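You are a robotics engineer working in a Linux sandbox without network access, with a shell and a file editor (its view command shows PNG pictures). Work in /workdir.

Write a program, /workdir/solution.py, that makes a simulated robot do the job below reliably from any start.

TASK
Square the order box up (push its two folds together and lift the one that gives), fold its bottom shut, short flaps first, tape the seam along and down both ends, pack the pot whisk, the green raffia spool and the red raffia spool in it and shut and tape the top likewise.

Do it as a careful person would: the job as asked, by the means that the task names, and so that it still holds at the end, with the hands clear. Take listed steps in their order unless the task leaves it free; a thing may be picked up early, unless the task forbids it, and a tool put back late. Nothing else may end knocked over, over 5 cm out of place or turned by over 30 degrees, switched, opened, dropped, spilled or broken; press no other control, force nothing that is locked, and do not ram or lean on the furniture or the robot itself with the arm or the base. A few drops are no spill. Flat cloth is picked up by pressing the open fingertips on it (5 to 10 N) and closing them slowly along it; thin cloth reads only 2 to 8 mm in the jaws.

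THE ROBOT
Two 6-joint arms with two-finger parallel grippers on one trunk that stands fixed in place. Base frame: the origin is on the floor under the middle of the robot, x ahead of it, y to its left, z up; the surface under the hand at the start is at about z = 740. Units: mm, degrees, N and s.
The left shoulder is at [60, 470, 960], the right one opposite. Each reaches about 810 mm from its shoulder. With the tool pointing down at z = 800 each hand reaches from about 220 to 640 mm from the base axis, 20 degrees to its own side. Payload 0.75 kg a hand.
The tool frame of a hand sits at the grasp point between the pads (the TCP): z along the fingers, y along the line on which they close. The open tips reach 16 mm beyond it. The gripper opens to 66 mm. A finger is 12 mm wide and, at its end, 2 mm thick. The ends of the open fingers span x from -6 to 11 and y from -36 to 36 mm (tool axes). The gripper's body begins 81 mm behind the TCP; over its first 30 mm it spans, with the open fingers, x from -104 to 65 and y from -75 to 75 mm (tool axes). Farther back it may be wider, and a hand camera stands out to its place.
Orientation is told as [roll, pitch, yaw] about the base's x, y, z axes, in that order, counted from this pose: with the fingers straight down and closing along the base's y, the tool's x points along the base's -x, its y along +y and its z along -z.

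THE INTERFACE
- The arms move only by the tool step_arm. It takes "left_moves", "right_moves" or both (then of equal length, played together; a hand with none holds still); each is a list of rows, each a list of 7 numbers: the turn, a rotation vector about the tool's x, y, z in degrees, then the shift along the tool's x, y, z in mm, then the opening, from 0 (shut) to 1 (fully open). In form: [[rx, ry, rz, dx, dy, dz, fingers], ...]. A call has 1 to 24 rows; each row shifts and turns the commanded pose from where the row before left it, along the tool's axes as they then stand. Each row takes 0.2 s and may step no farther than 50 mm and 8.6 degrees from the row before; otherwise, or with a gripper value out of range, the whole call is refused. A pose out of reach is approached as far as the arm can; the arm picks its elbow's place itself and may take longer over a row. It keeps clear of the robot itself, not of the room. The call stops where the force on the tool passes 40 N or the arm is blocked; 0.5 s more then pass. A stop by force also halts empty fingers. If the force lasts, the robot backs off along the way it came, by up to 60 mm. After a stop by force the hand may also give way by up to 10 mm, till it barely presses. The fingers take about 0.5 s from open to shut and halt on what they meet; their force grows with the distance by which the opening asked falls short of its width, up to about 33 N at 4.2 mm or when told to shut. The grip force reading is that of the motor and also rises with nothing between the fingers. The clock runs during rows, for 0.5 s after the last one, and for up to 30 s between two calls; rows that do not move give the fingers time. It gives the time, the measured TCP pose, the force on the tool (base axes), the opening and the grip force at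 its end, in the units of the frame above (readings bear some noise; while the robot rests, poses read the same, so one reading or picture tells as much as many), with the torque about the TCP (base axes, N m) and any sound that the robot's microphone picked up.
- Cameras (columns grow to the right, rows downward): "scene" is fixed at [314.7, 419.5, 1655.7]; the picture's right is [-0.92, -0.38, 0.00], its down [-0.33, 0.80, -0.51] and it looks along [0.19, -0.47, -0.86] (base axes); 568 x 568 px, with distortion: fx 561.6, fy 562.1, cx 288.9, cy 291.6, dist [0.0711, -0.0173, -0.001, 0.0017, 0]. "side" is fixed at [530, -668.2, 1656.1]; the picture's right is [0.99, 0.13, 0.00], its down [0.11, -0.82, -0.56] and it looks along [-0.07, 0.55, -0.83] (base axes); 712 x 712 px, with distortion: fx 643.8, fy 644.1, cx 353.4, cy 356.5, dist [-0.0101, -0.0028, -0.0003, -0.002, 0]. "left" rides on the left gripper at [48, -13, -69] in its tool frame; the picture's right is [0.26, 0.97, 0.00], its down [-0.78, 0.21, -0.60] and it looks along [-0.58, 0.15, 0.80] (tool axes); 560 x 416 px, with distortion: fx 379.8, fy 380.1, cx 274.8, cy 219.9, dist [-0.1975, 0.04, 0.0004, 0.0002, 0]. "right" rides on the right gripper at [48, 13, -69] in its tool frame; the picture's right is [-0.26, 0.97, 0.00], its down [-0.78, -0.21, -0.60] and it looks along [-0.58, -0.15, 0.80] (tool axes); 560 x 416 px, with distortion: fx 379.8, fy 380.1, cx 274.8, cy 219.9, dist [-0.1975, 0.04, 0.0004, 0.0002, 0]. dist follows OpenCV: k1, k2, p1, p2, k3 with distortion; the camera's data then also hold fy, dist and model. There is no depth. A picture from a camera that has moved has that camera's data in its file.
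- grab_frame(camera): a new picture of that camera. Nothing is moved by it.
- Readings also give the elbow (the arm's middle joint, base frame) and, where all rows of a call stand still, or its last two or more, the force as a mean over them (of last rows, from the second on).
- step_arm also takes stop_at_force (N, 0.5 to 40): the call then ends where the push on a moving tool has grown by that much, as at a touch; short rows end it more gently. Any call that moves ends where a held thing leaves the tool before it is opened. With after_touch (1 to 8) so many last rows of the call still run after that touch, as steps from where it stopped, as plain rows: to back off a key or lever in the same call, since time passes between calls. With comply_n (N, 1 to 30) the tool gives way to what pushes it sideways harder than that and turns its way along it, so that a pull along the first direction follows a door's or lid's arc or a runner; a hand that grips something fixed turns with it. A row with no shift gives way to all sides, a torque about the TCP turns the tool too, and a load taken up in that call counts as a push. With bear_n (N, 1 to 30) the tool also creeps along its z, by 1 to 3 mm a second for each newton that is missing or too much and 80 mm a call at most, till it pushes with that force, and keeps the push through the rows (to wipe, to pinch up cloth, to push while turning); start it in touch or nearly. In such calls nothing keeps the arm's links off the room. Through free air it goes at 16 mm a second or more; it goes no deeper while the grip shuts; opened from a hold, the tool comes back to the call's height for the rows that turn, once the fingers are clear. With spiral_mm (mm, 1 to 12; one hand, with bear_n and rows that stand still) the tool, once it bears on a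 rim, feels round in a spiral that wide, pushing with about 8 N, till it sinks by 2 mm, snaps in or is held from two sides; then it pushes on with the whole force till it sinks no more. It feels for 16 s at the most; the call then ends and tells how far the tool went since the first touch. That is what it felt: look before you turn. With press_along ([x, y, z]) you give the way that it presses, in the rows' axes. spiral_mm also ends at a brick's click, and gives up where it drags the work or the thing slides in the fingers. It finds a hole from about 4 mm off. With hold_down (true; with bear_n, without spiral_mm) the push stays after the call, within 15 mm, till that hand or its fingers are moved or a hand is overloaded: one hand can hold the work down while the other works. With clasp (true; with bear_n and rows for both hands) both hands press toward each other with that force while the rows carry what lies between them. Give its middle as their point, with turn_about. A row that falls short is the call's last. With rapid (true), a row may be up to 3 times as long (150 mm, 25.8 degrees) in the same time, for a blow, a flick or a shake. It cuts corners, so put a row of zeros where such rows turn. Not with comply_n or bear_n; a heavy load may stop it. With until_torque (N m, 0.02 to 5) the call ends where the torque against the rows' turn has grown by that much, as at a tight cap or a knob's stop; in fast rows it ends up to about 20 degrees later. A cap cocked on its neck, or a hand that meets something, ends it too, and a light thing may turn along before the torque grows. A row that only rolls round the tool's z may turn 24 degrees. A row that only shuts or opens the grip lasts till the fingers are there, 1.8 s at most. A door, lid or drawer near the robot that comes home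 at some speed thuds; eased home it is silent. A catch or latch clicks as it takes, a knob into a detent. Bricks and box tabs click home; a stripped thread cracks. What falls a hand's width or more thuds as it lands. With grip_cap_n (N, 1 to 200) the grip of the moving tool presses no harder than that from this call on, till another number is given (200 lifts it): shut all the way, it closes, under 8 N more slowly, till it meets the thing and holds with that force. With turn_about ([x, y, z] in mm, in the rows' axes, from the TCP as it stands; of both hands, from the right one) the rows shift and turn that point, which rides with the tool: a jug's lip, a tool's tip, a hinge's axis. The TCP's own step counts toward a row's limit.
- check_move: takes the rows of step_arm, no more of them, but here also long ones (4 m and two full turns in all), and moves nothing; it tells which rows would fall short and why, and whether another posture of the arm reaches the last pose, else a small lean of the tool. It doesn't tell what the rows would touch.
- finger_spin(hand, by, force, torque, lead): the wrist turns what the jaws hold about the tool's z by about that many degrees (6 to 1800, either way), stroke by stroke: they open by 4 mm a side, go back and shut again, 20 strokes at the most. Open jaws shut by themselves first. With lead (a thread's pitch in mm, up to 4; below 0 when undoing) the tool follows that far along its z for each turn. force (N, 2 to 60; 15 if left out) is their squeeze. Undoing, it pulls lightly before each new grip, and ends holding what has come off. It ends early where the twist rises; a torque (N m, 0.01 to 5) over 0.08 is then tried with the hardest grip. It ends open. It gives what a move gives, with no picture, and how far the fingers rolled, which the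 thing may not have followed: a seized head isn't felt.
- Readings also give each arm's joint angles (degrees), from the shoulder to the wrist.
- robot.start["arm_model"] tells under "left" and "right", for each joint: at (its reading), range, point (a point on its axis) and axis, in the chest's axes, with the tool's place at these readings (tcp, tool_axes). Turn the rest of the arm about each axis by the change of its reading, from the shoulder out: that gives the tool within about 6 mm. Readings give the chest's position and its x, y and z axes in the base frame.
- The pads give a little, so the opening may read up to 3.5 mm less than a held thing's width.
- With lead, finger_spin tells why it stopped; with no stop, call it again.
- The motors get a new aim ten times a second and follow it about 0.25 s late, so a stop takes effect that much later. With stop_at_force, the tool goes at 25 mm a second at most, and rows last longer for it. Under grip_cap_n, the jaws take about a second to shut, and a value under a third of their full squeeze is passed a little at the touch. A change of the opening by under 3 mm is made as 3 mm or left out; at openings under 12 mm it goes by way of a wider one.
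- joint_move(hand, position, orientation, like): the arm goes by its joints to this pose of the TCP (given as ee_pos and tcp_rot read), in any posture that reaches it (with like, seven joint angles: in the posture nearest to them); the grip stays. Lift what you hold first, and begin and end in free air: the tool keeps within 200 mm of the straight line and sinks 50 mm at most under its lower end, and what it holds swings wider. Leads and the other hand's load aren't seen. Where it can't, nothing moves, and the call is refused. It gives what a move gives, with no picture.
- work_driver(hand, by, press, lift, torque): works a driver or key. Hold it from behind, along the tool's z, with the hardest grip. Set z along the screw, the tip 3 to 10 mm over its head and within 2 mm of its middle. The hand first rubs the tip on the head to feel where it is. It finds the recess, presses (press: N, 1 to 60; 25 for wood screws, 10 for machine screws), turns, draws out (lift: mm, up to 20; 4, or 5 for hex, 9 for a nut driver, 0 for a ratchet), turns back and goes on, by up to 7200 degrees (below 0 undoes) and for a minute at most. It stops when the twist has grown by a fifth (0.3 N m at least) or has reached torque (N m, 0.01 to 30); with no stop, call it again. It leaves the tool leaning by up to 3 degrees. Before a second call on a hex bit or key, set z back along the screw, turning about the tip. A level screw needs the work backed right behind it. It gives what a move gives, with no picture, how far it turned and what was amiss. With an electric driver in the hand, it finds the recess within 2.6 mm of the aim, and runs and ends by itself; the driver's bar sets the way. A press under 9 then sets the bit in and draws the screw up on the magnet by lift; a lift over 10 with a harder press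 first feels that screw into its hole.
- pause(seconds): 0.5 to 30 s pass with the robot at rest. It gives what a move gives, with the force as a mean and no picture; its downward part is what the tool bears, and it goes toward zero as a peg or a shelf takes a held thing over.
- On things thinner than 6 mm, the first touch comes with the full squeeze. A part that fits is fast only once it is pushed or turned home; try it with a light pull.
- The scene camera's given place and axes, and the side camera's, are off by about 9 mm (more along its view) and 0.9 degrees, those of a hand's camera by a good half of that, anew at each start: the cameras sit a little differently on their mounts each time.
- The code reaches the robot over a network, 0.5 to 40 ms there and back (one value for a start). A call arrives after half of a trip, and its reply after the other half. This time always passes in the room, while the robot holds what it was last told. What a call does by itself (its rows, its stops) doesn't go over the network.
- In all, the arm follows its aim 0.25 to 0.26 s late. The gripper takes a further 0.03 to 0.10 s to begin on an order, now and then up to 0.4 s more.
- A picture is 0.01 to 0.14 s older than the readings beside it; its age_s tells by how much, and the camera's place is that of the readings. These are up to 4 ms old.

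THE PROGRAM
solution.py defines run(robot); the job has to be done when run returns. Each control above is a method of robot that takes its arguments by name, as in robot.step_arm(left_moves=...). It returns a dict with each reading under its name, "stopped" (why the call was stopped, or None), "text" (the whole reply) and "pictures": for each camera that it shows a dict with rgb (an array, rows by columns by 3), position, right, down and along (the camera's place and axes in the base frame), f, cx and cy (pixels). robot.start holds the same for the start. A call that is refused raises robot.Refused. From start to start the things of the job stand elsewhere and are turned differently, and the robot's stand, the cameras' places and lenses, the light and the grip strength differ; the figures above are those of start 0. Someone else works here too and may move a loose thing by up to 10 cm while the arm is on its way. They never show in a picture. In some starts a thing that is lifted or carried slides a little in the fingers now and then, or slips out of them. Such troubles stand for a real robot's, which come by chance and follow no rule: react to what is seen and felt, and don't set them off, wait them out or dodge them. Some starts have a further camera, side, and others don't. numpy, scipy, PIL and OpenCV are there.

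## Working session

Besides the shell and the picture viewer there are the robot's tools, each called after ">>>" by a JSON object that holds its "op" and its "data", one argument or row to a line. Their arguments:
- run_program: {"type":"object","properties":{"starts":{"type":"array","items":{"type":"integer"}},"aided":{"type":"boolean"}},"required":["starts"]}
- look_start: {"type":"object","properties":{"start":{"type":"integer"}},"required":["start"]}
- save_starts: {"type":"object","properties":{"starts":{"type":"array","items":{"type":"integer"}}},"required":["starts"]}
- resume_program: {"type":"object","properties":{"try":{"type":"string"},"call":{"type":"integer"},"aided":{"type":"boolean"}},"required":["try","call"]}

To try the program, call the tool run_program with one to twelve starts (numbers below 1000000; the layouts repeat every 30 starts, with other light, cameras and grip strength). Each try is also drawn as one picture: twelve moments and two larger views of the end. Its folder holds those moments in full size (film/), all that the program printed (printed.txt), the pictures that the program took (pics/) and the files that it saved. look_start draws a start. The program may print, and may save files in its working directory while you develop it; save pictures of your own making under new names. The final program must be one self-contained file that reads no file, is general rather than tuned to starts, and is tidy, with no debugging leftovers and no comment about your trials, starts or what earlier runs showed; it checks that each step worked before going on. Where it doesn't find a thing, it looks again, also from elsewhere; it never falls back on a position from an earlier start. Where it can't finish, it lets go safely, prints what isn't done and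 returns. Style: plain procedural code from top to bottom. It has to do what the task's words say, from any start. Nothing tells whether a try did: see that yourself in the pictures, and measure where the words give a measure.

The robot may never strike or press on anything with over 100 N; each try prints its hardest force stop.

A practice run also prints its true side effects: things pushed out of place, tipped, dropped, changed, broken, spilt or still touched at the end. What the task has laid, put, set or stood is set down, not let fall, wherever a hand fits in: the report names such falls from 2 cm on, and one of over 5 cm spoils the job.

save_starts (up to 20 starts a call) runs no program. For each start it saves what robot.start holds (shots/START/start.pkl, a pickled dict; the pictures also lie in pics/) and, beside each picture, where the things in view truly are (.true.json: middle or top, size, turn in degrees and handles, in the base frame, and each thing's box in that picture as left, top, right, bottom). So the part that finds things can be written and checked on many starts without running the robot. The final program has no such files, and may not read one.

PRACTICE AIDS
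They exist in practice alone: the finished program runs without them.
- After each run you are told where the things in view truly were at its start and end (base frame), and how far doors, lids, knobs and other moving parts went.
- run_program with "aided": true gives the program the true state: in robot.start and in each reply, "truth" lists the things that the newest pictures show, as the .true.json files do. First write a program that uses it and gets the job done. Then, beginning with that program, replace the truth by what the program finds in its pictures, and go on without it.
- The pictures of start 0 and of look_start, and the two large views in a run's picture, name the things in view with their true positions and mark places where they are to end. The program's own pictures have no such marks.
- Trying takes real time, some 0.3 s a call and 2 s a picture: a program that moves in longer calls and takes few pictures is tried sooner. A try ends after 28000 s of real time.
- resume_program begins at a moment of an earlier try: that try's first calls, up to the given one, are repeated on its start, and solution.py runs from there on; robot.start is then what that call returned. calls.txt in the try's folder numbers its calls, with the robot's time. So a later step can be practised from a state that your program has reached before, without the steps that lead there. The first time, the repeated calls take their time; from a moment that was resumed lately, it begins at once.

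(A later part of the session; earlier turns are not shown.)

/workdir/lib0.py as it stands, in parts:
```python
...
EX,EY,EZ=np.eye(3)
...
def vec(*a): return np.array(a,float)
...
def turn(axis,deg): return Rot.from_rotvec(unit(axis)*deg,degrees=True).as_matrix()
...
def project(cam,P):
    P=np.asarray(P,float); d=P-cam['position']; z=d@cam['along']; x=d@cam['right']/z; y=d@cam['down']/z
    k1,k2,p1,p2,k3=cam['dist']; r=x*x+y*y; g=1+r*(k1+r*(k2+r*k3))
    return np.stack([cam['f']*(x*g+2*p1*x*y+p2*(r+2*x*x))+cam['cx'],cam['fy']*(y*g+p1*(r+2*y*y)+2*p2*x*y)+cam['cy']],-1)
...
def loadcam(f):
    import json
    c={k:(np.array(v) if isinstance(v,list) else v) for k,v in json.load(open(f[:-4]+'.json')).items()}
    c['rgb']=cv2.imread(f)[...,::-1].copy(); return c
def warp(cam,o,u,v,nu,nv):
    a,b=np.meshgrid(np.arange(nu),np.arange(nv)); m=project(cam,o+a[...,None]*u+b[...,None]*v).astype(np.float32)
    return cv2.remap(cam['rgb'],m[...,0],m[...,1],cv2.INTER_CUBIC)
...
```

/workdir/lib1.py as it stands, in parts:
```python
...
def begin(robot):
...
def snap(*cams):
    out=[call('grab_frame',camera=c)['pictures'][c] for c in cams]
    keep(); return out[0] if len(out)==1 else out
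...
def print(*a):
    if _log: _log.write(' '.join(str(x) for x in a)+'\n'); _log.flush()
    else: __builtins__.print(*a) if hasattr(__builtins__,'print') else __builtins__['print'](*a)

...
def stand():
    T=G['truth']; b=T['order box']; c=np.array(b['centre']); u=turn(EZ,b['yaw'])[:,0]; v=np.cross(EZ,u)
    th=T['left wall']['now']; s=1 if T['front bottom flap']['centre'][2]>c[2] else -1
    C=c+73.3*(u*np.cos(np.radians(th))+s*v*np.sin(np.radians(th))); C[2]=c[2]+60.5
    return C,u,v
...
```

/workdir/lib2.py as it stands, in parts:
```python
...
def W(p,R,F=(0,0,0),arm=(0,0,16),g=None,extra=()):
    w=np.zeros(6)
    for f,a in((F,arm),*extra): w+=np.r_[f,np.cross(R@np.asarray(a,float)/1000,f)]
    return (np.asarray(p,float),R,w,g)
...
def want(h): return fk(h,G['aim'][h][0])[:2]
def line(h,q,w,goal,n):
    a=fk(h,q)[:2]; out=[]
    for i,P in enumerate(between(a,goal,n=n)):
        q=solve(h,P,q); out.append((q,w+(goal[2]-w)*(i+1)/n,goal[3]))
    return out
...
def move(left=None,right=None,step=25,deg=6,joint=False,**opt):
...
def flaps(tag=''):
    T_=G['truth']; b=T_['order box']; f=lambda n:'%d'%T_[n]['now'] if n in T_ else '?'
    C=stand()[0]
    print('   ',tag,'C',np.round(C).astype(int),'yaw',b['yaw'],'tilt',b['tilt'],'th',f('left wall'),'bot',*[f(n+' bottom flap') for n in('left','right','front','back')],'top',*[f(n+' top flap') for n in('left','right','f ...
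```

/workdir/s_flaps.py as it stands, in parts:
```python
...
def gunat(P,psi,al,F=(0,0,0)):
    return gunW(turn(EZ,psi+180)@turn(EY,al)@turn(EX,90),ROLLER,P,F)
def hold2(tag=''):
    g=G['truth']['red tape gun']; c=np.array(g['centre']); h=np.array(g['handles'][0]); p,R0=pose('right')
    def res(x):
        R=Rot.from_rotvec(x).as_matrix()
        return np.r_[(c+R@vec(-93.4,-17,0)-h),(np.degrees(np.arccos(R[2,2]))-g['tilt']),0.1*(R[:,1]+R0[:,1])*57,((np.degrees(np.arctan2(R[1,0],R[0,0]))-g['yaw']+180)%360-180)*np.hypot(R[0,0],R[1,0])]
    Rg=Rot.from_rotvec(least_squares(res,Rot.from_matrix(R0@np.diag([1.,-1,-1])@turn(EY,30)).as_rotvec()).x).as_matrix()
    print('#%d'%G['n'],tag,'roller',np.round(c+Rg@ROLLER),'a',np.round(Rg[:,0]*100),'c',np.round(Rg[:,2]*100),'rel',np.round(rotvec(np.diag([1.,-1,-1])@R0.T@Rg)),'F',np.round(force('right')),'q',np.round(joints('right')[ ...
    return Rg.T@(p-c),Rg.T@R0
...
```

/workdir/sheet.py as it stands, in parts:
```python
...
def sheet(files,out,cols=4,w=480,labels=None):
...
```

View /workdir/v/a.png

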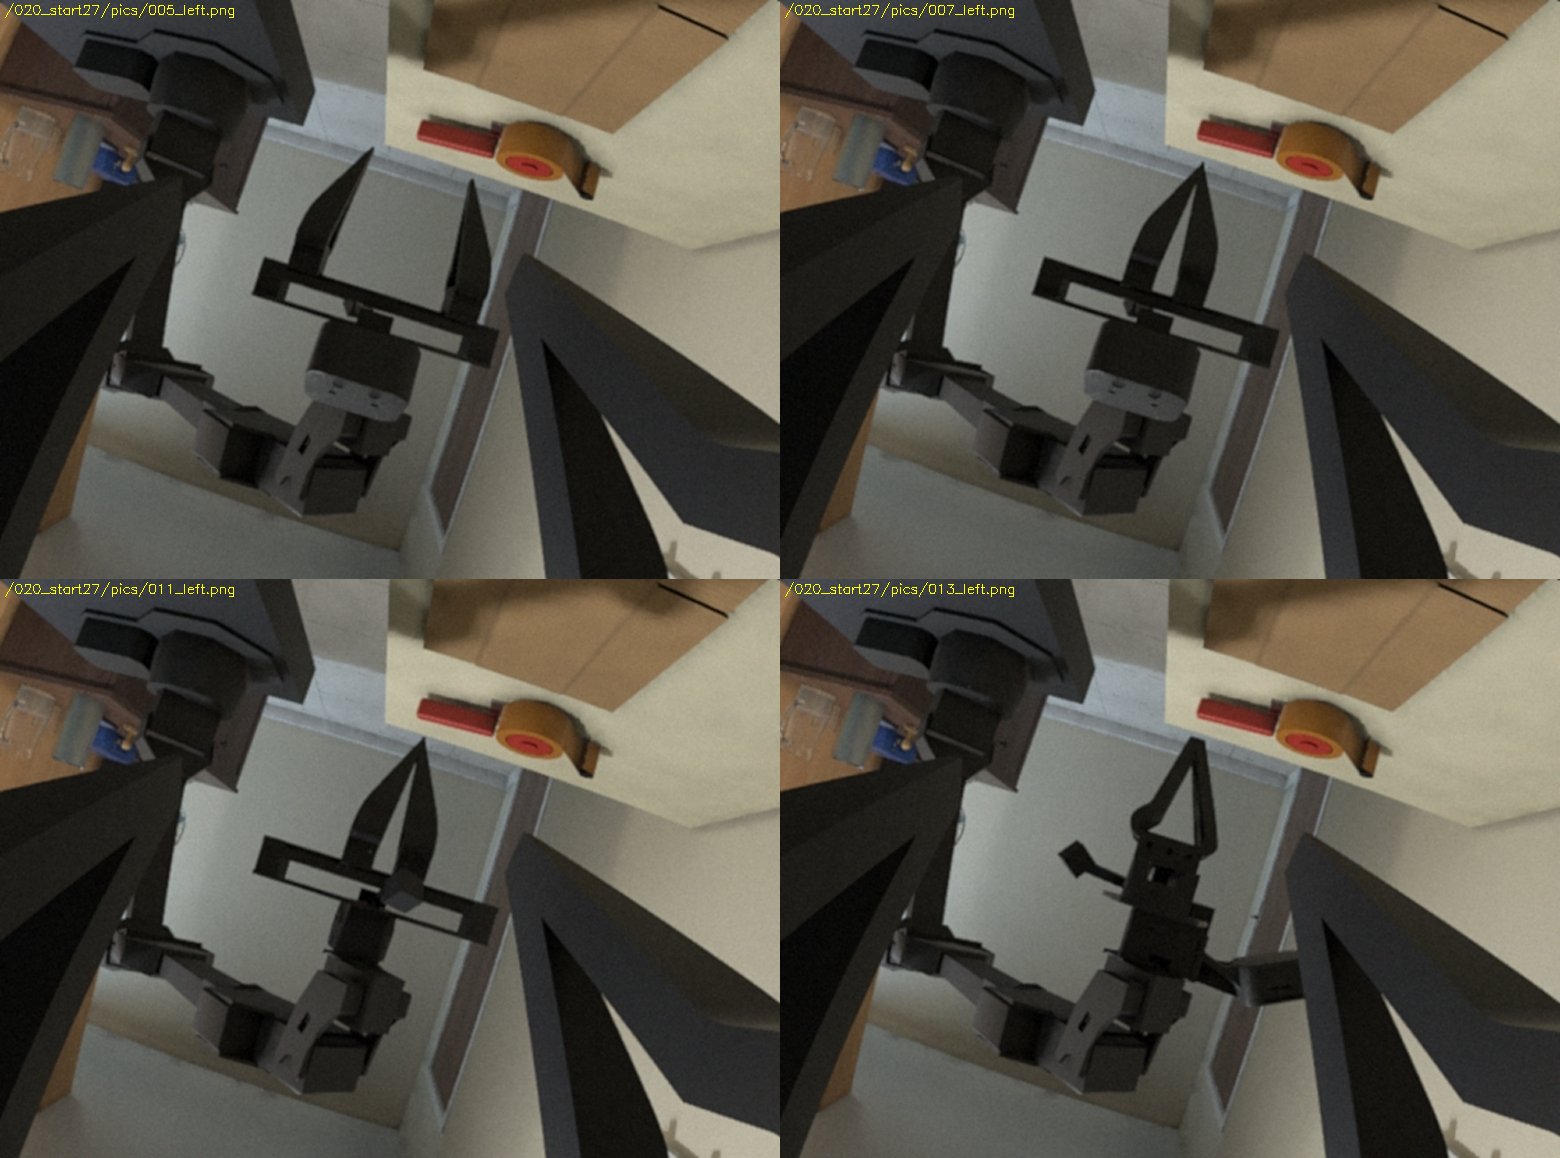

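```bash
cd /workdir; cat > e1.py <<'E'
def run(robot):
    begin(robot); C,u,v=stand(); t=-u; psi=np.degrees(np.arctan2(t[1],t[0]))
    p,R=want('left')
    move(left=W(p+EZ*25,R),step=6); snap('side'); flaps('left off')
    move(left=W(p+EZ*90+t*160,R),step=20); snap('side'); flaps('left away')
    e=vec(-15,-6.2,-11.5); P=C-t*130+EZ*13-e
    move(right=gunat(P+t*160,psi,65,-EZ*12+t*5),step=8); snap('side','scene'); hold2('roll'); flaps()
    for al in(80,95,110,125):
        move(right=gunat(P+t*165,psi,al,-EZ*10+t*3),step=10,deg=3); snap('side','scene'); hold2('al %d'%al); flaps()
    move(right=gunat(P+t*185+EZ*20,psi,125,t*3),step=10,deg=3); snap('side','scene'); hold2('off'); flaps()
    move(right=gunat(P+t*205+EZ*50,psi,110,t*3),step=10,deg=3); snap('side','scene'); hold2('off'); flaps()
E
./mk s_flaps.py e1.py
```

```text
(no output)
```

>>> {"op": "resume_program", "data": {
  "try": "027_start10",
  "call": 176,
  "aided": true
}}

```text
start 10: the program ran to its end; ended at 246 s after 25 calls; force stops 0; side effects: order whisk on the floor; order gun is still touched; picture: runs/028_start10/film.png
truly, at the start (base frame, mm): order box middle [475.0, -135.0, 742.0], turned -90.0 degrees; pot whisk middle [382.0, 158.0, 764.0], turned 151.0 degrees; order box inside top [420.0, -135.0, 818.0], turned -90.0 degrees; green raffia spool middle [630.0, 189.0, 768.0], turned -151.0 degrees; red raffia spool middle [559.0, 273.0, 768.0], turned -26.0 degrees; order box left bottom flap middle [380.0, -72.0, 748.0], turned to 0.0 degrees (shut 90.0, open 0.0); order box front bottom flap middle [376.0, -135.0, 742.0], turned to 0.0 degrees (shut 90.0, open 0.0); order box left wall middle [475.0, -72.0, 748.0], turned to 2.0 degrees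 (shut 90.0, open 0.0); order box back bottom flap middle [376.0, -285.0, 751.0], turned to 0.0 degrees (shut 90.0, open 0.0); order box back wall middle [475.0, -285.0, 751.0], turned to 178.0 degrees (shut 90.0, open 0.0); order box left top flap middle [570.0, -72.0, 748.0], turned to 0.0 degrees (shut 90.0, open 0.0); order box front top flap middle [574.0, -135.0, 742.0], turned to 0.0 degrees (shut 90.0, open 0.0); order box right bottom flap middle [380.0, -348.0, 744.0], turned to -0.0 degrees (shut 90.0, open 0.0); order box right wall middle [475.0, -348.0, 744.0], turned to 2.0 degrees (shut 90.0, open 0.0); order box back top flap middle [574.0, -285.0, 751.0], turned to 0.0 degrees (shut 90.0, open 0.0); order box right top flap middle [570.0, -348.0, 744.0], turned to -0.0 degrees (shut 90.0, open 0.0)
truly, at the end (base frame, mm): order box middle [337.0, -122.0, 876.0], turned -55.0 degrees; order box inside top [400.0, -79.0, 931.0], turned -55.0 degrees; green raffia spool middle [630.0, 189.0, 768.0], turned -151.0 degrees; red raffia spool middle [559.0, 273.0, 768.0], turned -26.0 degrees; red tape gun middle [415.0, -86.0, 1124.0], turned 130.0 degrees; order box left bottom flap middle [343.0, 1.0, 933.0], turned to 90.0 degrees (shut 90.0, open 0.0); order box left wall middle [323.0, 34.0, 876.0], turned to 87.4 degrees (shut 90.0, open 0.0); order box front bottom flap middle [369.0, -101.0, 937.0], turned to 90.1 degrees (shut 90.0, open 0.0); order box back bottom flap middle [436.0, -62.0, 937.0], turned to 90.3 degrees (shut 90.0, open 0.0); order box right bottom flap middle [461.0, -164.0, 933.0], turned to 90.0 degrees (shut 90.0, open 0.0); order box left top flap middle [323.0, 34.0, 782.0], turned to -0.5 degrees (shut 90.0, open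 0.0); order box back wall middle [467.0, -40.0, 876.0], turned to 92.6 degrees (shut 90.0, open 0.0); order box right wall middle [481.0, -196.0, 876.0], turned to 87.4 degrees (shut 90.0, open 0.0); order box front top flap middle [338.0, -121.0, 778.0], turned to 2.0 degrees (shut 90.0, open 0.0); order box back top flap middle [467.0, -41.0, 778.0], turned to 1.2 degrees (shut 90.0, open 0.0); order box right top flap middle [481.0, -196.0, 782.0], turned to -0.5 degrees (shut 90.0, open 0.0)
truly, parts that move: order box left bottom flap turns from 90 (shut) to 0 (open) degrees: 0 at the start, 0 to 90.2 on the way, 90 at the end; order box front bottom flap turns from 90 (shut) to 0 (open) degrees: 0 at the start, 0 to 90.3 on the way, 90.1 at the end; order box left wall turns from 90 (shut) to 0 (open) degrees: 2 at the start, 2 to 87.5 on the way, 87.4 at the end; order box back bottom flap turns from 90 (shut) to 0 (open) degrees: 0 at the start, 0 to 90.3 on the way, 90.3 at the end; order box back wall turns from 90 (shut) to 0 (open) degrees: 178 at the start, 92.5 to 178 on the way, 92.6 at the end; order box left top flap turns from 90 (shut) to 0 (open) degrees: 0 at the start, -0.5 to 0 on the way, -0.5 at the end; order box front top flap turns from 90 (shut) to 0 (open) degrees: 0 at the start, 0 to 4.4 on the way, 2 at the end; order box right bottom flap turns from 90 (shut) to 0 (open) degrees: -0 at the start, -0 to 90 on the way, 90 at the end
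```

```bash
cd /workdir; ./L 200
```

```text
/workdir/runs/028_start10/
resumed 027_start10/state/228.6.pkl 0.1 228.6
    left off C [398 -84 936] yaw -55.0 tilt 90 th 87 bot 90 90 90 90 top 0 0 3 0
   #182 heard: rip
    left away C [399 -84 936] yaw -55.0 tilt 90 th 87 bot 90 90 90 90 top 0 0 3 0
   #184 heard: rip
#186 roll roller [383. -53. 950.] a [ 23. -40. -89.] c [-81. -59.   5.] rel [-0. 53.  3.] F [ -3. -17.  -4.] q [ 70  38  23 -38  97  14]
     C [399 -84 936] yaw -55.0 tilt 90 th 87 bot 90 90 90 90 top 0 0 3 0
#189 al 80 roller [380. -46. 949.] a [  8. -19. -98.] c [-84. -54.   3.] rel [ 2. 53.  1.] F [ 8. 15. 12.] q [ 61  23  45 -22  83  20]
     C [399 -83 936] yaw -55.0 tilt 90 th 87 bot 90 90 90 90 top 0 0 2 1
#192 al 95 roller [378. -44. 950.] a [  -9.    4. -100.] c [-84. -55.   5.] rel [ 1. 53.  0.] F [10. 11.  9.] q [48 14 60 -4 72 17]
     C [399 -83 936] yaw -55.0 tilt 90 th 87 bot 90 90 90 90 top 0 0 2 1
#195 al 110 roller [374. -43. 951.] a [-25.  27. -93.] c [-82. -58.   6.] rel [-2. 53. -0.] F [11.  8.  6.] q [36 11 71 17 64  7]
     C [399 -83 936] yaw -55.0 tilt 90 th 87 bot 90 90 90 90 top 0 0 2 1
#198 al 125 roller [380. -47. 951.] a [-38.  45. -81.] c [-82. -58.   5.] rel [-1. 54. -1.] F [-0.  1.  2.] q [24 11 80 39 62 -8]
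     C [399 -83 936] yaw -55.0 tilt 90 th 87 bot 90 90 90 90 top 0 0 2 1
#201 off roller [370. -27. 976.] a [-36.  45. -81.] c [-81. -59.   3.] rel [-1. 54.  0.] F [ 7.  4. -6.] q [27 11 76 37 63 -4]
     C [399 -83 936] yaw -55.0 tilt 90 th 87 bot 90 90 90 90 top 0 0 2 1
#204 off roller [ 353.   -8. 1010.] a [-23.  28. -93.] c [-80. -60.   2.] rel [-2. 53.  1.] F [-11.  -9. -15.] q [41 14 56 13 73 14]
     C [399 -83 936] yaw -55.0 tilt 90 th 87 bot 90 90 90 90 top 0 0 2 1
```

```bash
cd /workdir; ./Z 4 400 side 2,3,4,5,6,7,8,9 330 330 170; grep -a -i "heard" runs/028_start10/printed.txt | head
```

```text
Traceback (most recent call last):
  File "/workdir/./Z", line 7, in <module>
    for i in idx.split(','): im=cv2.imread(f[int(i)]); ims.append(im[max(0,y-w):y+w,max(0,x-w):x+w] if w else im)
                                           ~^^^^^^^^
IndexError: list index out of range
```

View /workdir/v/a.png

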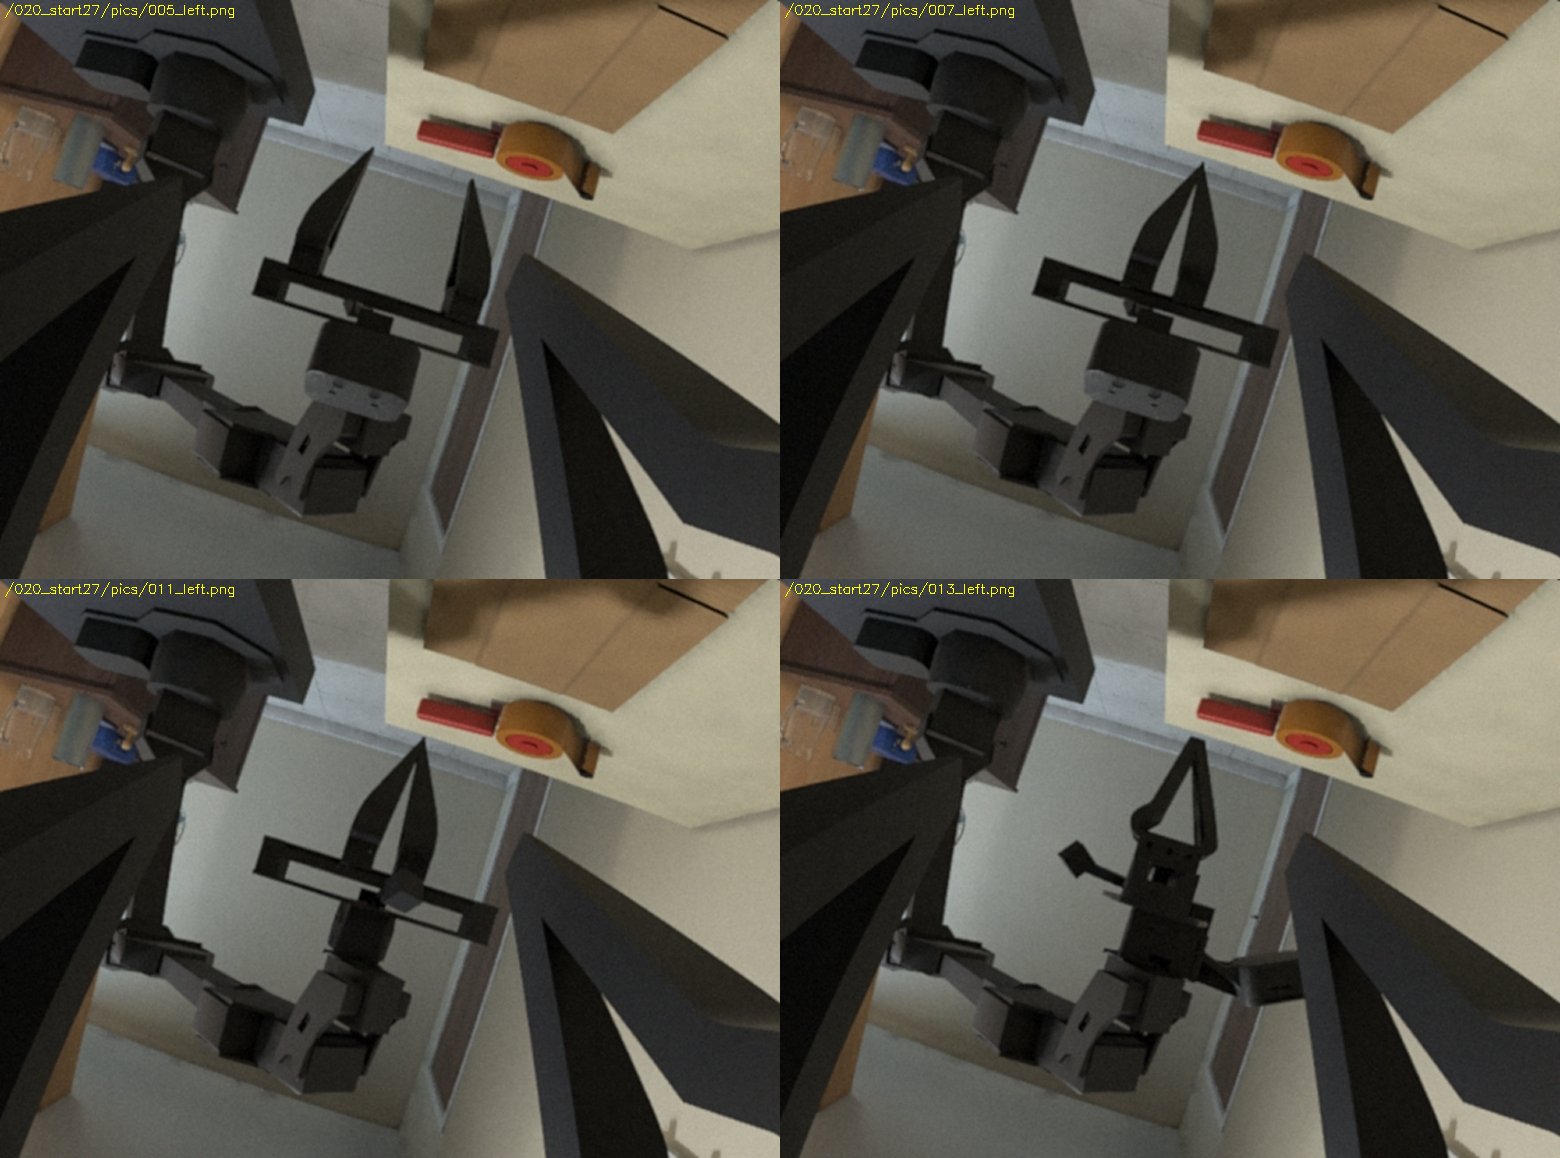

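```bash
cd /workdir; cat > Y <<'E'
#!/usr/bin/env python3
# Y cols width run|- cam idx,idx|all x y z halfmm [cam ...]  crops about a 3D point (halfmm 0 = whole)
import sys,glob,cv2,numpy as np,os
from sheet import sheet
from lib0 import loadcam,project
if os.path.exists('/workdir/v/a.png'): os.remove('/workdir/v/a.png')
r=sys.argv[3]; d=sorted(glob.glob('/workdir/runs/%s*/'%('' if r=='-' else r)))[-1]; ims=[]; a=sys.argv[4:]
while a:
    cam,idx,x,y,z,w=a[:6]; a=a[6:]; f=sorted(glob.glob(d+'pics/*_%s.png'%cam)); P=np.array([x,y,z],float); w=float(w)
    I=range(len(f)) if idx=='all' else range(*slice(*[int(k) if k else None for k in idx.split(':')]).indices(len(f))) if ':' in idx else [int(i) for i in idx.split(',')]
    for i in I:
        if i>=len(f): continue
        c=loadcam(f[i]); im=c['rgb'][...,::-1]
        if w:
            uv=project(c,P); s=w*c['f']/((P-c['position'])@c['along']); n=int(sys.argv[2])
            im=cv2.warpAffine(im,np.array([[2*s/n,0,uv[0]-s],[0,2*s/n,uv[1]-s]]),(n,n),flags=cv2.INTER_CUBIC|cv2.WARP_INVERSE_MAP)
        im=np.ascontiguousarray(im); cv2.putText(im,os.path.basename(f[i])[:-4],(3,14),0,.5,(0,255,255),1); ims.append(im)
sheet(ims,'/workdir/v/a.png',int(sys.argv[1]),int(sys.argv[2]))
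E
chmod +x Y; cat sheet.py; ./Y 4 380 - side 2: 400 -70 970 130
```

```text
import sys,cv2,numpy as np
def sheet(files,out,cols=4,w=480,labels=None):
    ims=[]
    for i,f in enumerate(files):
        im=cv2.imread(f) if isinstance(f,str) else f
        if im is None: im=np.zeros((w,w,3),np.uint8)
        s=w/im.shape[1]; im=cv2.resize(im,None,fx=s,fy=s,interpolation=cv2.INTER_AREA if s<1 else cv2.INTER_CUBIC)
        t=labels[i] if labels else (f[-30:] if isinstance(f,str) else str(i))
        cv2.putText(im,t,(4,14),0,0.45,(0,255,255),1)
        ims.append(im)
    h=max(i.shape[0] for i in ims)
    ims=[cv2.copyMakeBorder(i,0,h-i.shape[0],0,w-i.shape[1],0) for i in ims]
    while len(ims)%cols: ims.append(np.zeros_like(ims[0]))
    cv2.imwrite(out,np.vstack([np.hstack(ims[i:i+cols]) for i in range(0,len(ims),cols)]))
if __name__=='__main__':
    sheet(sys.argv[4:],sys.argv[1],int(sys.argv[2]),int(sys.argv[3]))
```

View /workdir/v/a.png

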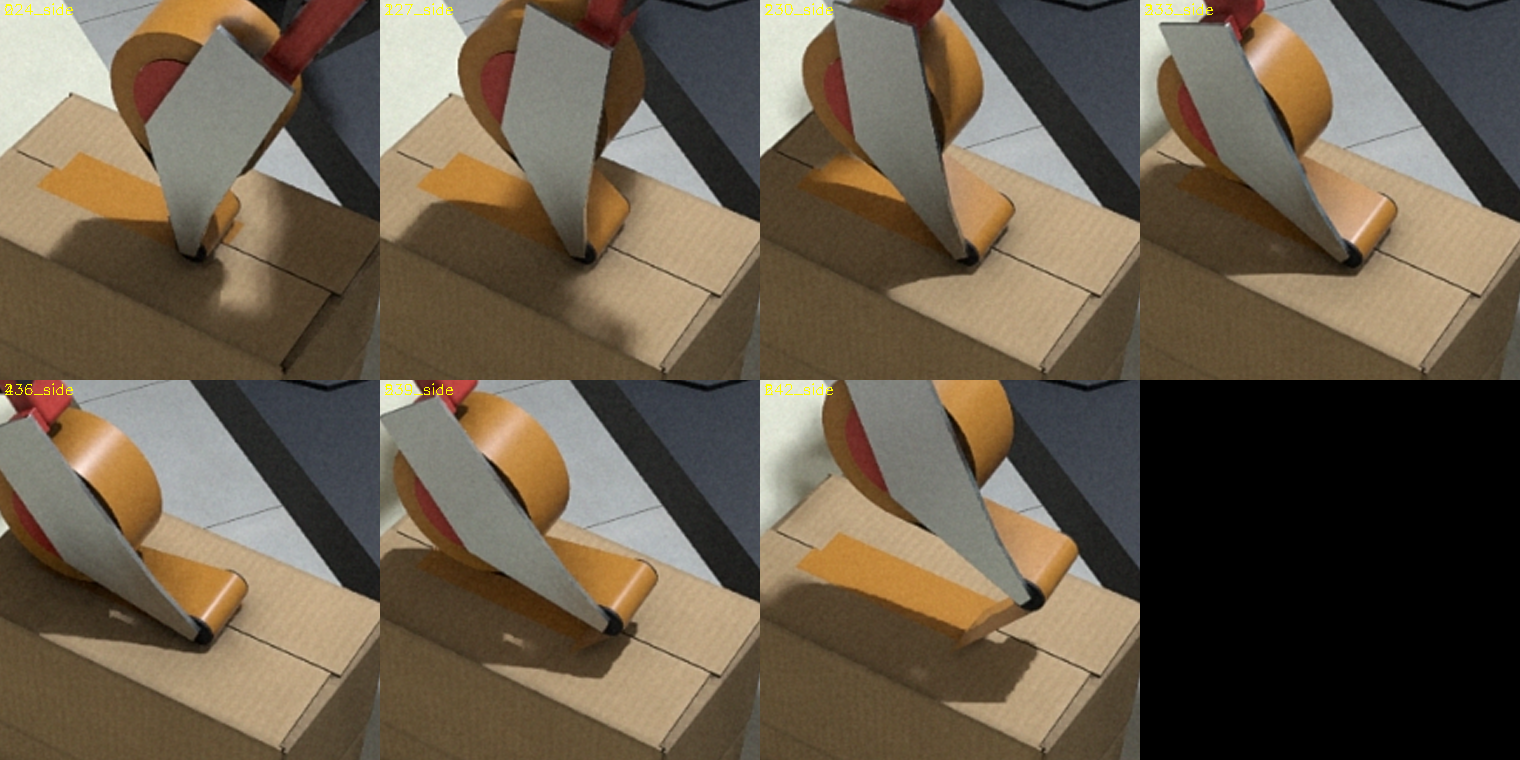

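```bash
cd /workdir; cat > t1.py <<'E'
from lib0 import *
import json,glob
from sheet import sheet
for f in glob.glob('shots/27/pics/*.true.json'):
    for t in json.load(open(f)) if isinstance(json.load(open(f)),list) else json.load(open(f)).get('things',[]):
        if 'gun' in t['name']: print(f,t); g=t
c=np.array(g['centre']); R=turn(EZ,g['yaw'])
ims=[]
for f in ['010_right','012_right']:
    cam=loadcam('runs/003_start27/pics/%s.png'%f); print(cam['position'])
    o=c+R@vec(60,20,0); o[2]=796
    im=warp(cam,o,R[:,0]/6,-R[:,1]/6,700,600)[...,::-1].astype(float); im=(255*(im/255)**.6).astype(np.uint8).copy()
    for a in range(60,180,20): cv2.line(im,((a-60)*6,0),((a-60)*6,12),(0,255,0)); cv2.putText(im,str(a),((a-60)*6,28),0,.4,(0,255,0))
    for b in range(20,-80,-20): cv2.line(im,(0,(20-b)*6),(12,(20-b)*6),(0,255,0)); cv2.putText(im,str(b),(14,(20-b)*6),0,.4,(0,255,0))
    ims.append(im)
sheet(ims,'v/a.png',2,700)
E
rm v/a.png; python3 t1.py
```

```text
shots/27/pics/000_side.true.json {'name': 'red tape gun', 'centre': [499.0, -601.0, 769.0], 'size': [307.0, 125.0, 58.0], 'yaw': 10.0, 'tilt': 0, 'foot_top_z': [740.0, 798.0], 'handles': [[410.0, -634.0, 769.0]], 'box': [442, 2, 530, 98]}
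shots/27/pics/000_scene.true.json {'name': 'red tape gun', 'centre': [499.0, -601.0, 769.0], 'size': [307.0, 125.0, 58.0], 'yaw': 10.0, 'tilt': 0, 'foot_top_z': [740.0, 798.0], 'handles': [[410.0, -634.0, 769.0]], 'box': [52, 172, 168, 224]}
shots/27/pics/000_right.true.json {'name': 'red tape gun', 'centre': [499.0, -601.0, 769.0], 'size': [307.0, 125.0, 58.0], 'yaw': 10.0, 'tilt': 0, 'foot_top_z': [740.0, 798.0], 'handles': [[410.0, -634.0, 769.0]], 'box': [-38, 141, 82, 271]}
shots/27/pics/000_left.true.json {'name': 'red tape gun', 'centre': [499.0, -601.0, 769.0], 'size': [307.0, 125.0, 58.0], 'yaw': 10.0, 'tilt': 0, 'foot_top_z': [740.0, 798.0], 'handles': [[410.0, -634.0, 769.0]]}
[ 450.2 -583.   939. ]
[ 549.2 -586.   941. ]
```

View /workdir/v/a.png

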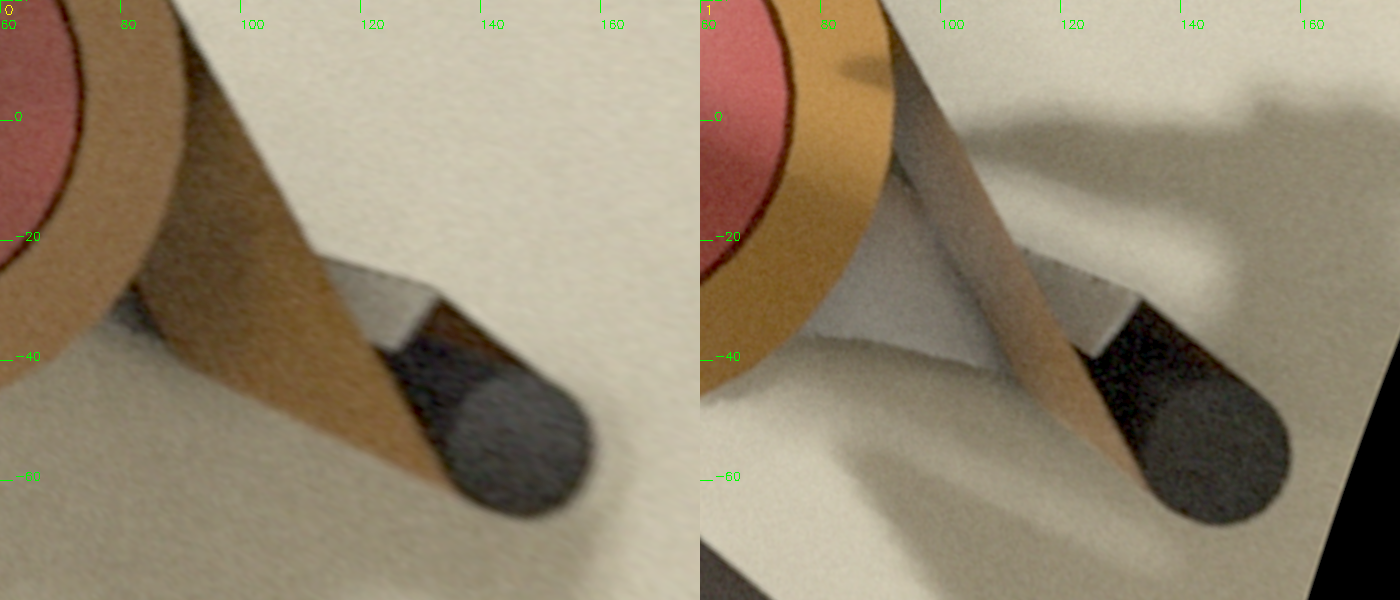

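```bash
cd /workdir; ./Y 3 500 - scene -3: 370 -35 975 90 side -3: 370 -35 975 90
```

```text
(no output)
```

View /workdir/v/a.png

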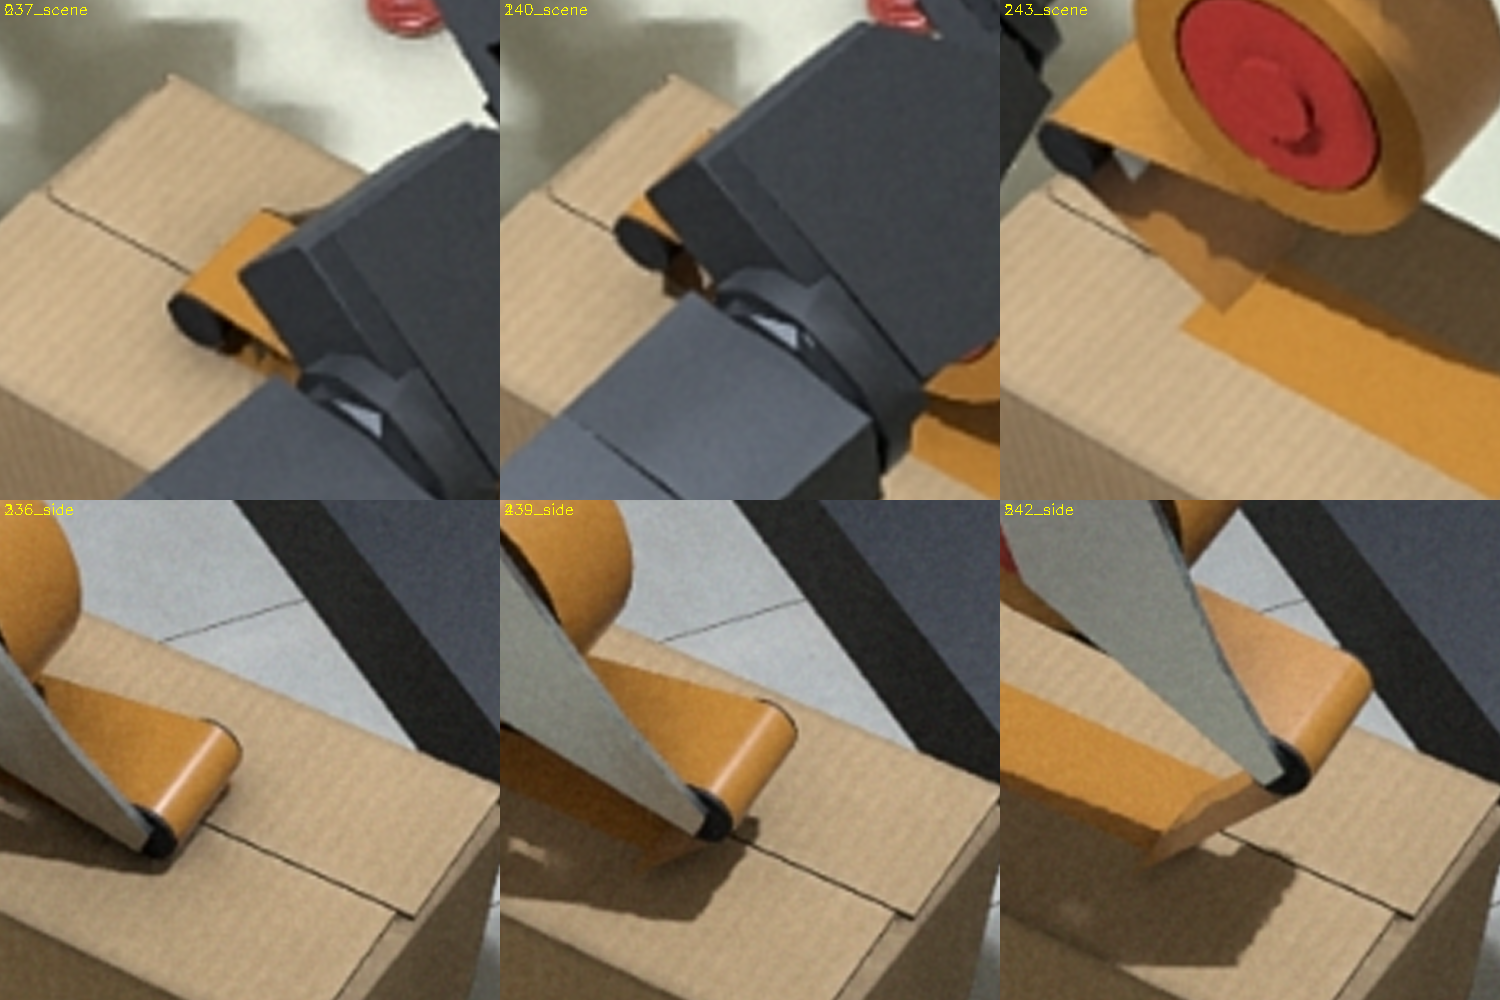

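```bash
cd /workdir; cat > e1.py <<'E'
def run(robot):
    begin(robot); C,u,v=stand(); t=-u; psi=np.degrees(np.arctan2(t[1],t[0]))
    e=vec(-15,-6.2,-11.5); P=C-t*130+EZ*13-e
    for s,z,al in((215,60,130),(225,60,150),(235,50,165),(260,50,150),(290,50,130),(320,50,130)):
        move(right=gunat(P+t*s+EZ*z,psi,al,t*2),step=10,deg=3); snap('side','scene'); hold2('off %d'%al); flaps()
E
./mk s_flaps.py e1.py; tail -1 runs/028_start10/calls.txt
```

```text
201 246.3 s grab_frame
```

>>> {"op": "resume_program", "data": {
  "try": "028_start10",
  "call": 201,
  "aided": true
}}

```text
start 10: the program ran to its end; ended at 258 s after 18 calls; force stops 0; side effects: order whisk on the floor; order gun is still touched; picture: runs/029_start10/film.png
truly, at the start (base frame, mm): order box middle [475.0, -135.0, 742.0], turned -90.0 degrees; pot whisk middle [382.0, 158.0, 764.0], turned 151.0 degrees; order box inside top [420.0, -135.0, 818.0], turned -90.0 degrees; green raffia spool middle [630.0, 189.0, 768.0], turned -151.0 degrees; red raffia spool middle [559.0, 273.0, 768.0], turned -26.0 degrees; order box left bottom flap middle [380.0, -72.0, 748.0], turned to 0.0 degrees (shut 90.0, open 0.0); order box front bottom flap middle [376.0, -135.0, 742.0], turned to 0.0 degrees (shut 90.0, open 0.0); order box left wall middle [475.0, -72.0, 748.0], turned to 2.0 degrees (shut 90.0, open 0.0); order box back bottom flap middle [376.0, -285.0, 751.0], turned to 0.0 degrees (shut 90.0, open 0.0); order box back wall middle [475.0, -285.0, 751.0], turned to 178.0 degrees (shut 90.0, open 0.0); order box left top flap middle [570.0, -72.0, 748.0], turned to 0.0 degrees (shut 90.0, open 0.0); order box front top flap middle [574.0, -135.0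, 742.0], turned to 0.0 degrees (shut 90.0, open 0.0); order box right bottom flap middle [380.0, -348.0, 744.0], turned to -0.0 degrees (shut 90.0, open 0.0); order box right wall middle [475.0, -348.0, 744.0], turned to 2.0 degrees (shut 90.0, open 0.0); order box back top flap middle [574.0, -285.0, 751.0], turned to 0.0 degrees (shut 90.0, open 0.0); order box right top flap middle [570.0, -348.0, 744.0], turned to -0.0 degrees (shut 90.0, open 0.0)
truly, at the end (base frame, mm): order box middle [338.0, -121.0, 876.0], turned -55.0 degrees; order box inside top [401.0, -78.0, 931.0], turned -55.0 degrees; green raffia spool middle [630.0, 189.0, 768.0], turned -151.0 degrees; red raffia spool middle [559.0, 273.0, 768.0], turned -26.0 degrees; red tape gun middle [374.0, -25.0, 1082.0], turned 127.0 degrees; order box left bottom flap middle [345.0, 2.0, 933.0], turned to 90.0 degrees (shut 90.0, open 0.0); order box left wall middle [324.0, 34.0, 876.0], turned to 87.4 degrees (shut 90.0, open 0.0); order box back bottom flap middle [437.0, -61.0, 937.0], turned to 90.3 degrees (shut 90.0, open 0.0); order box front bottom flap middle [370.0, -100.0, 937.0], turned to 90.1 degrees (shut 90.0, open 0.0); order box right bottom flap middle [462.0, -163.0, 933.0], turned to 90.0 degrees (shut 90.0, open 0.0); order box back wall middle [468.0, -40.0, 876.0], turned to 92.6 degrees (shut 90.0, open 0.0); order box left top flap middle [324.0, 35.0, 782.0], turned to -0.5 degrees (shut 90.0, open 0.0); order box right wall middle [482.0, -195.0, 876.0], turned to 87.4 degrees (shut 90.0, open 0.0); order box front top flap middle [338.0, -121.0, 778.0], turned to 0.4 degrees (shut 90.0, open 0.0); order box back top flap middle [467.0, -40.0, 778.0], turned to 2.0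 degrees (shut 90.0, open 0.0); order box right top flap middle [482.0, -196.0, 782.0], turned to -0.5 degrees (shut 90.0, open 0.0)
truly, parts that move: order box left bottom flap turns from 90 (shut) to 0 (open) degrees: 0 at the start, 0 to 90.2 on the way, 90 at the end; order box front bottom flap turns from 90 (shut) to 0 (open) degrees: 0 at the start, 0 to 90.2 on the way, 90.1 at the end; order box left wall turns from 90 (shut) to 0 (open) degrees: 2 at the start, 2 to 87.5 on the way, 87.4 at the end; order box back bottom flap turns from 90 (shut) to 0 (open) degrees: 0 at the start, 0 to 90.3 on the way, 90.3 at the end; order box back wall turns from 90 (shut) to 0 (open) degrees: 178 at the start, 92.5 to 178 on the way, 92.6 at the end; order box left top flap turns from 90 (shut) to 0 (open) degrees: 0 at the start, -0.5 to 0 on the way, -0.5 at the end; order box front top flap turns from 90 (shut) to 0 (open) degrees: 0 at the start, 0 to 4.2 on the way, 0.4 at the end; order box right bottom flap turns from 90 (shut) to 0 (open) degrees: -0 at the start, -0 to 90 on the way, 90 at the end
```

```bash
cd /workdir; ./L 200; ./Y 3 500 - side all 330 10 980 150
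```

```text
/workdir/runs/029_start10/
resumed 028_start10/state/246.2.pkl 0.3 246.3
#207 off 130 roller [ 359.   -4. 1017.] a [-40.  52. -76.] c [-81. -59.   2.] rel [-2. 54. -0.] F [12.  6.  2.] q [27 11 72 40 65  0]
     C [399 -83 936] yaw -55.0 tilt 90 th 87 bot 90 90 90 90 top 0 0 2 1
#210 off 150 roller [ 356.    1. 1014.] a [-50.  70. -51.] c [-82. -58.   2.] rel [-1. 54.  0.] F [-1.  2.  0.] q [ 19  14  88  67  64 -19]
     C [399 -83 936] yaw -55.0 tilt 90 th 87 bot 90 90 90 90 top 0 0 2 1
   #211 heard: snap
#213 off 165 roller [ 365.    7. 1028.] a [-54.  81. -23.] c [-83. -55.   2.] rel [-0. 54.  1.] F [ 2. -3. 10.] q [ 15  21  97  88  69 -32]
     C [402 -81 936] yaw -55.0 tilt 90 th 87 bot 90 90 90 90 top 0 0 0 3
#216 off 150 roller [ 335.   29. 1000.] a [-52.  69. -50.] c [-81. -59.   2.] rel [-1. 54.  0.] F [  3.   1. -10.] q [ 23  14  92  70  59 -20]
     C [400 -82 936] yaw -55.0 tilt 90 th 87 bot 90 90 90 90 top 0 0 0 2
#219 off 130 roller [ 312.   57. 1004.] a [-40.  51. -76.] c [-81. -58.   3.] rel [-1. 53. -0.] F [-2. -2. -9.] q [38 10 76 36 57  8]
     C [400 -82 936] yaw -55.0 tilt 90 th 87 bot 90 90 90 90 top 0 0 0 2
#222 off 130 roller [ 295.   81. 1009.] a [-40.  52. -76.] c [-81. -59.   2.] rel [-2. 53. -0.] F [ -9.  -8. -12.] q [42 10 75 32 54 12]
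     C [400 -82 936] yaw -55.0 tilt 90 th 87 bot 90 90 90 90 top 0 0 0 2
```

View /workdir/v/a.png

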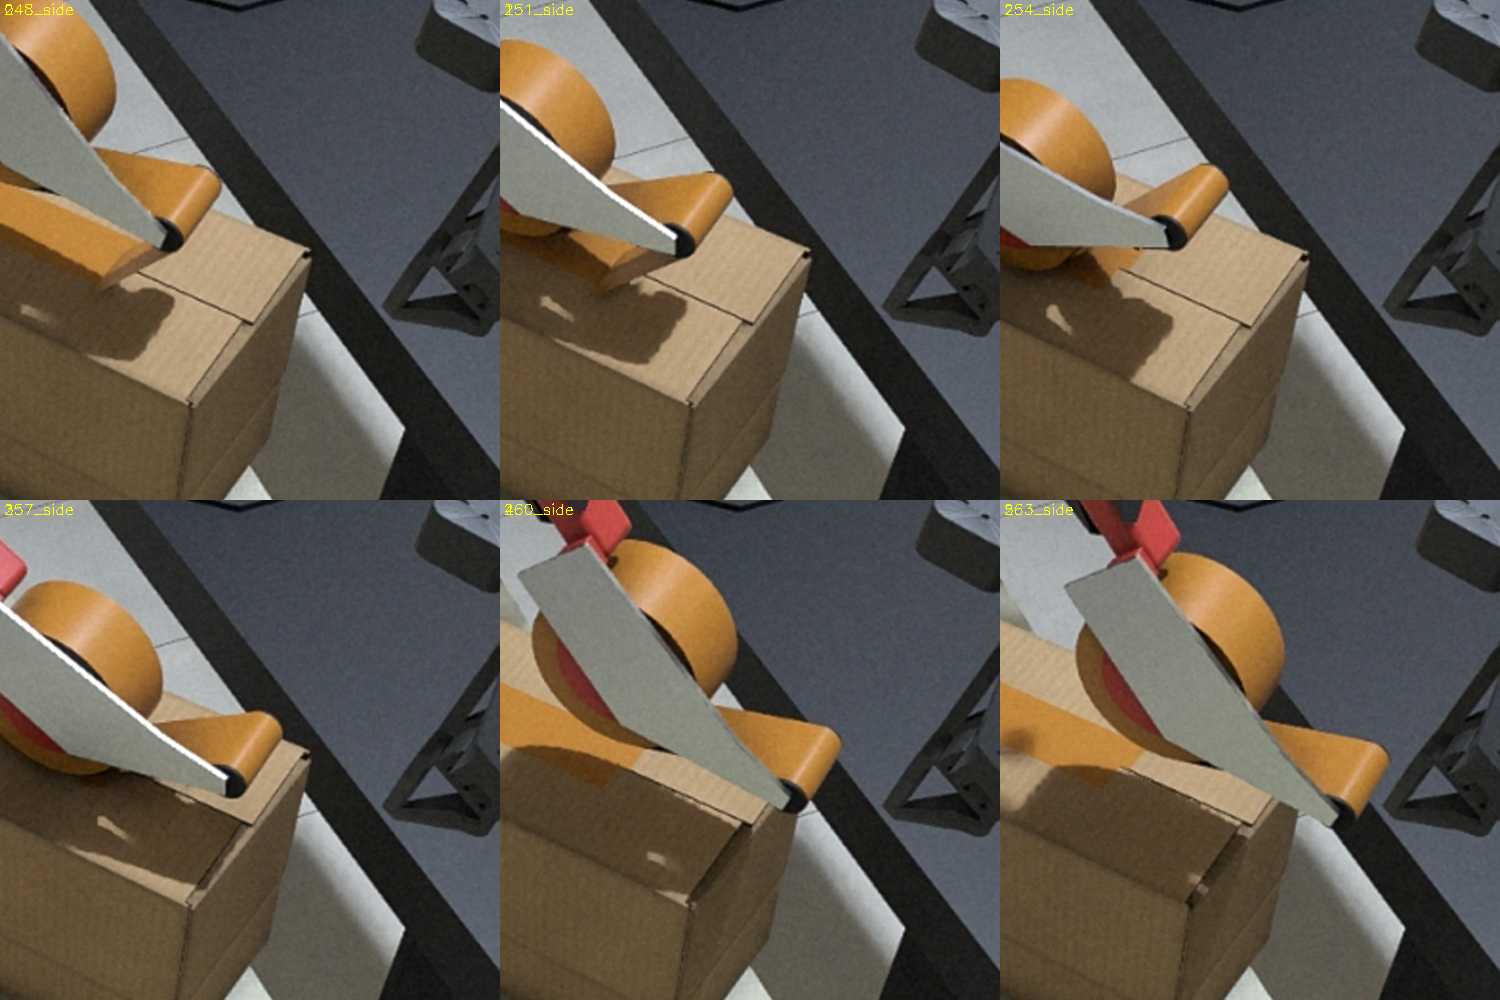

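```bash
cd /workdir; cat > e1.py <<'E'
def run(robot):
    begin(robot); C,u,v=stand(); t=-u; psi=np.degrees(np.arctan2(t[1],t[0]))
    e=vec(-15,-6.2,-11.5); P=C-t*130+EZ*13-e
    for s,z,al in((215,60,100),(225,70,100),(235,80,100),(245,90,100),(260,100,100),(280,100,100),(310,100,100),(340,100,100)):
        move(right=gunat(P+t*s+EZ*z,psi,al,t*2),step=10,deg=3); snap('side'); hold2('off %d'%al); flaps()
E
./mk s_flaps.py e1.py
```

```text
(no output)
```

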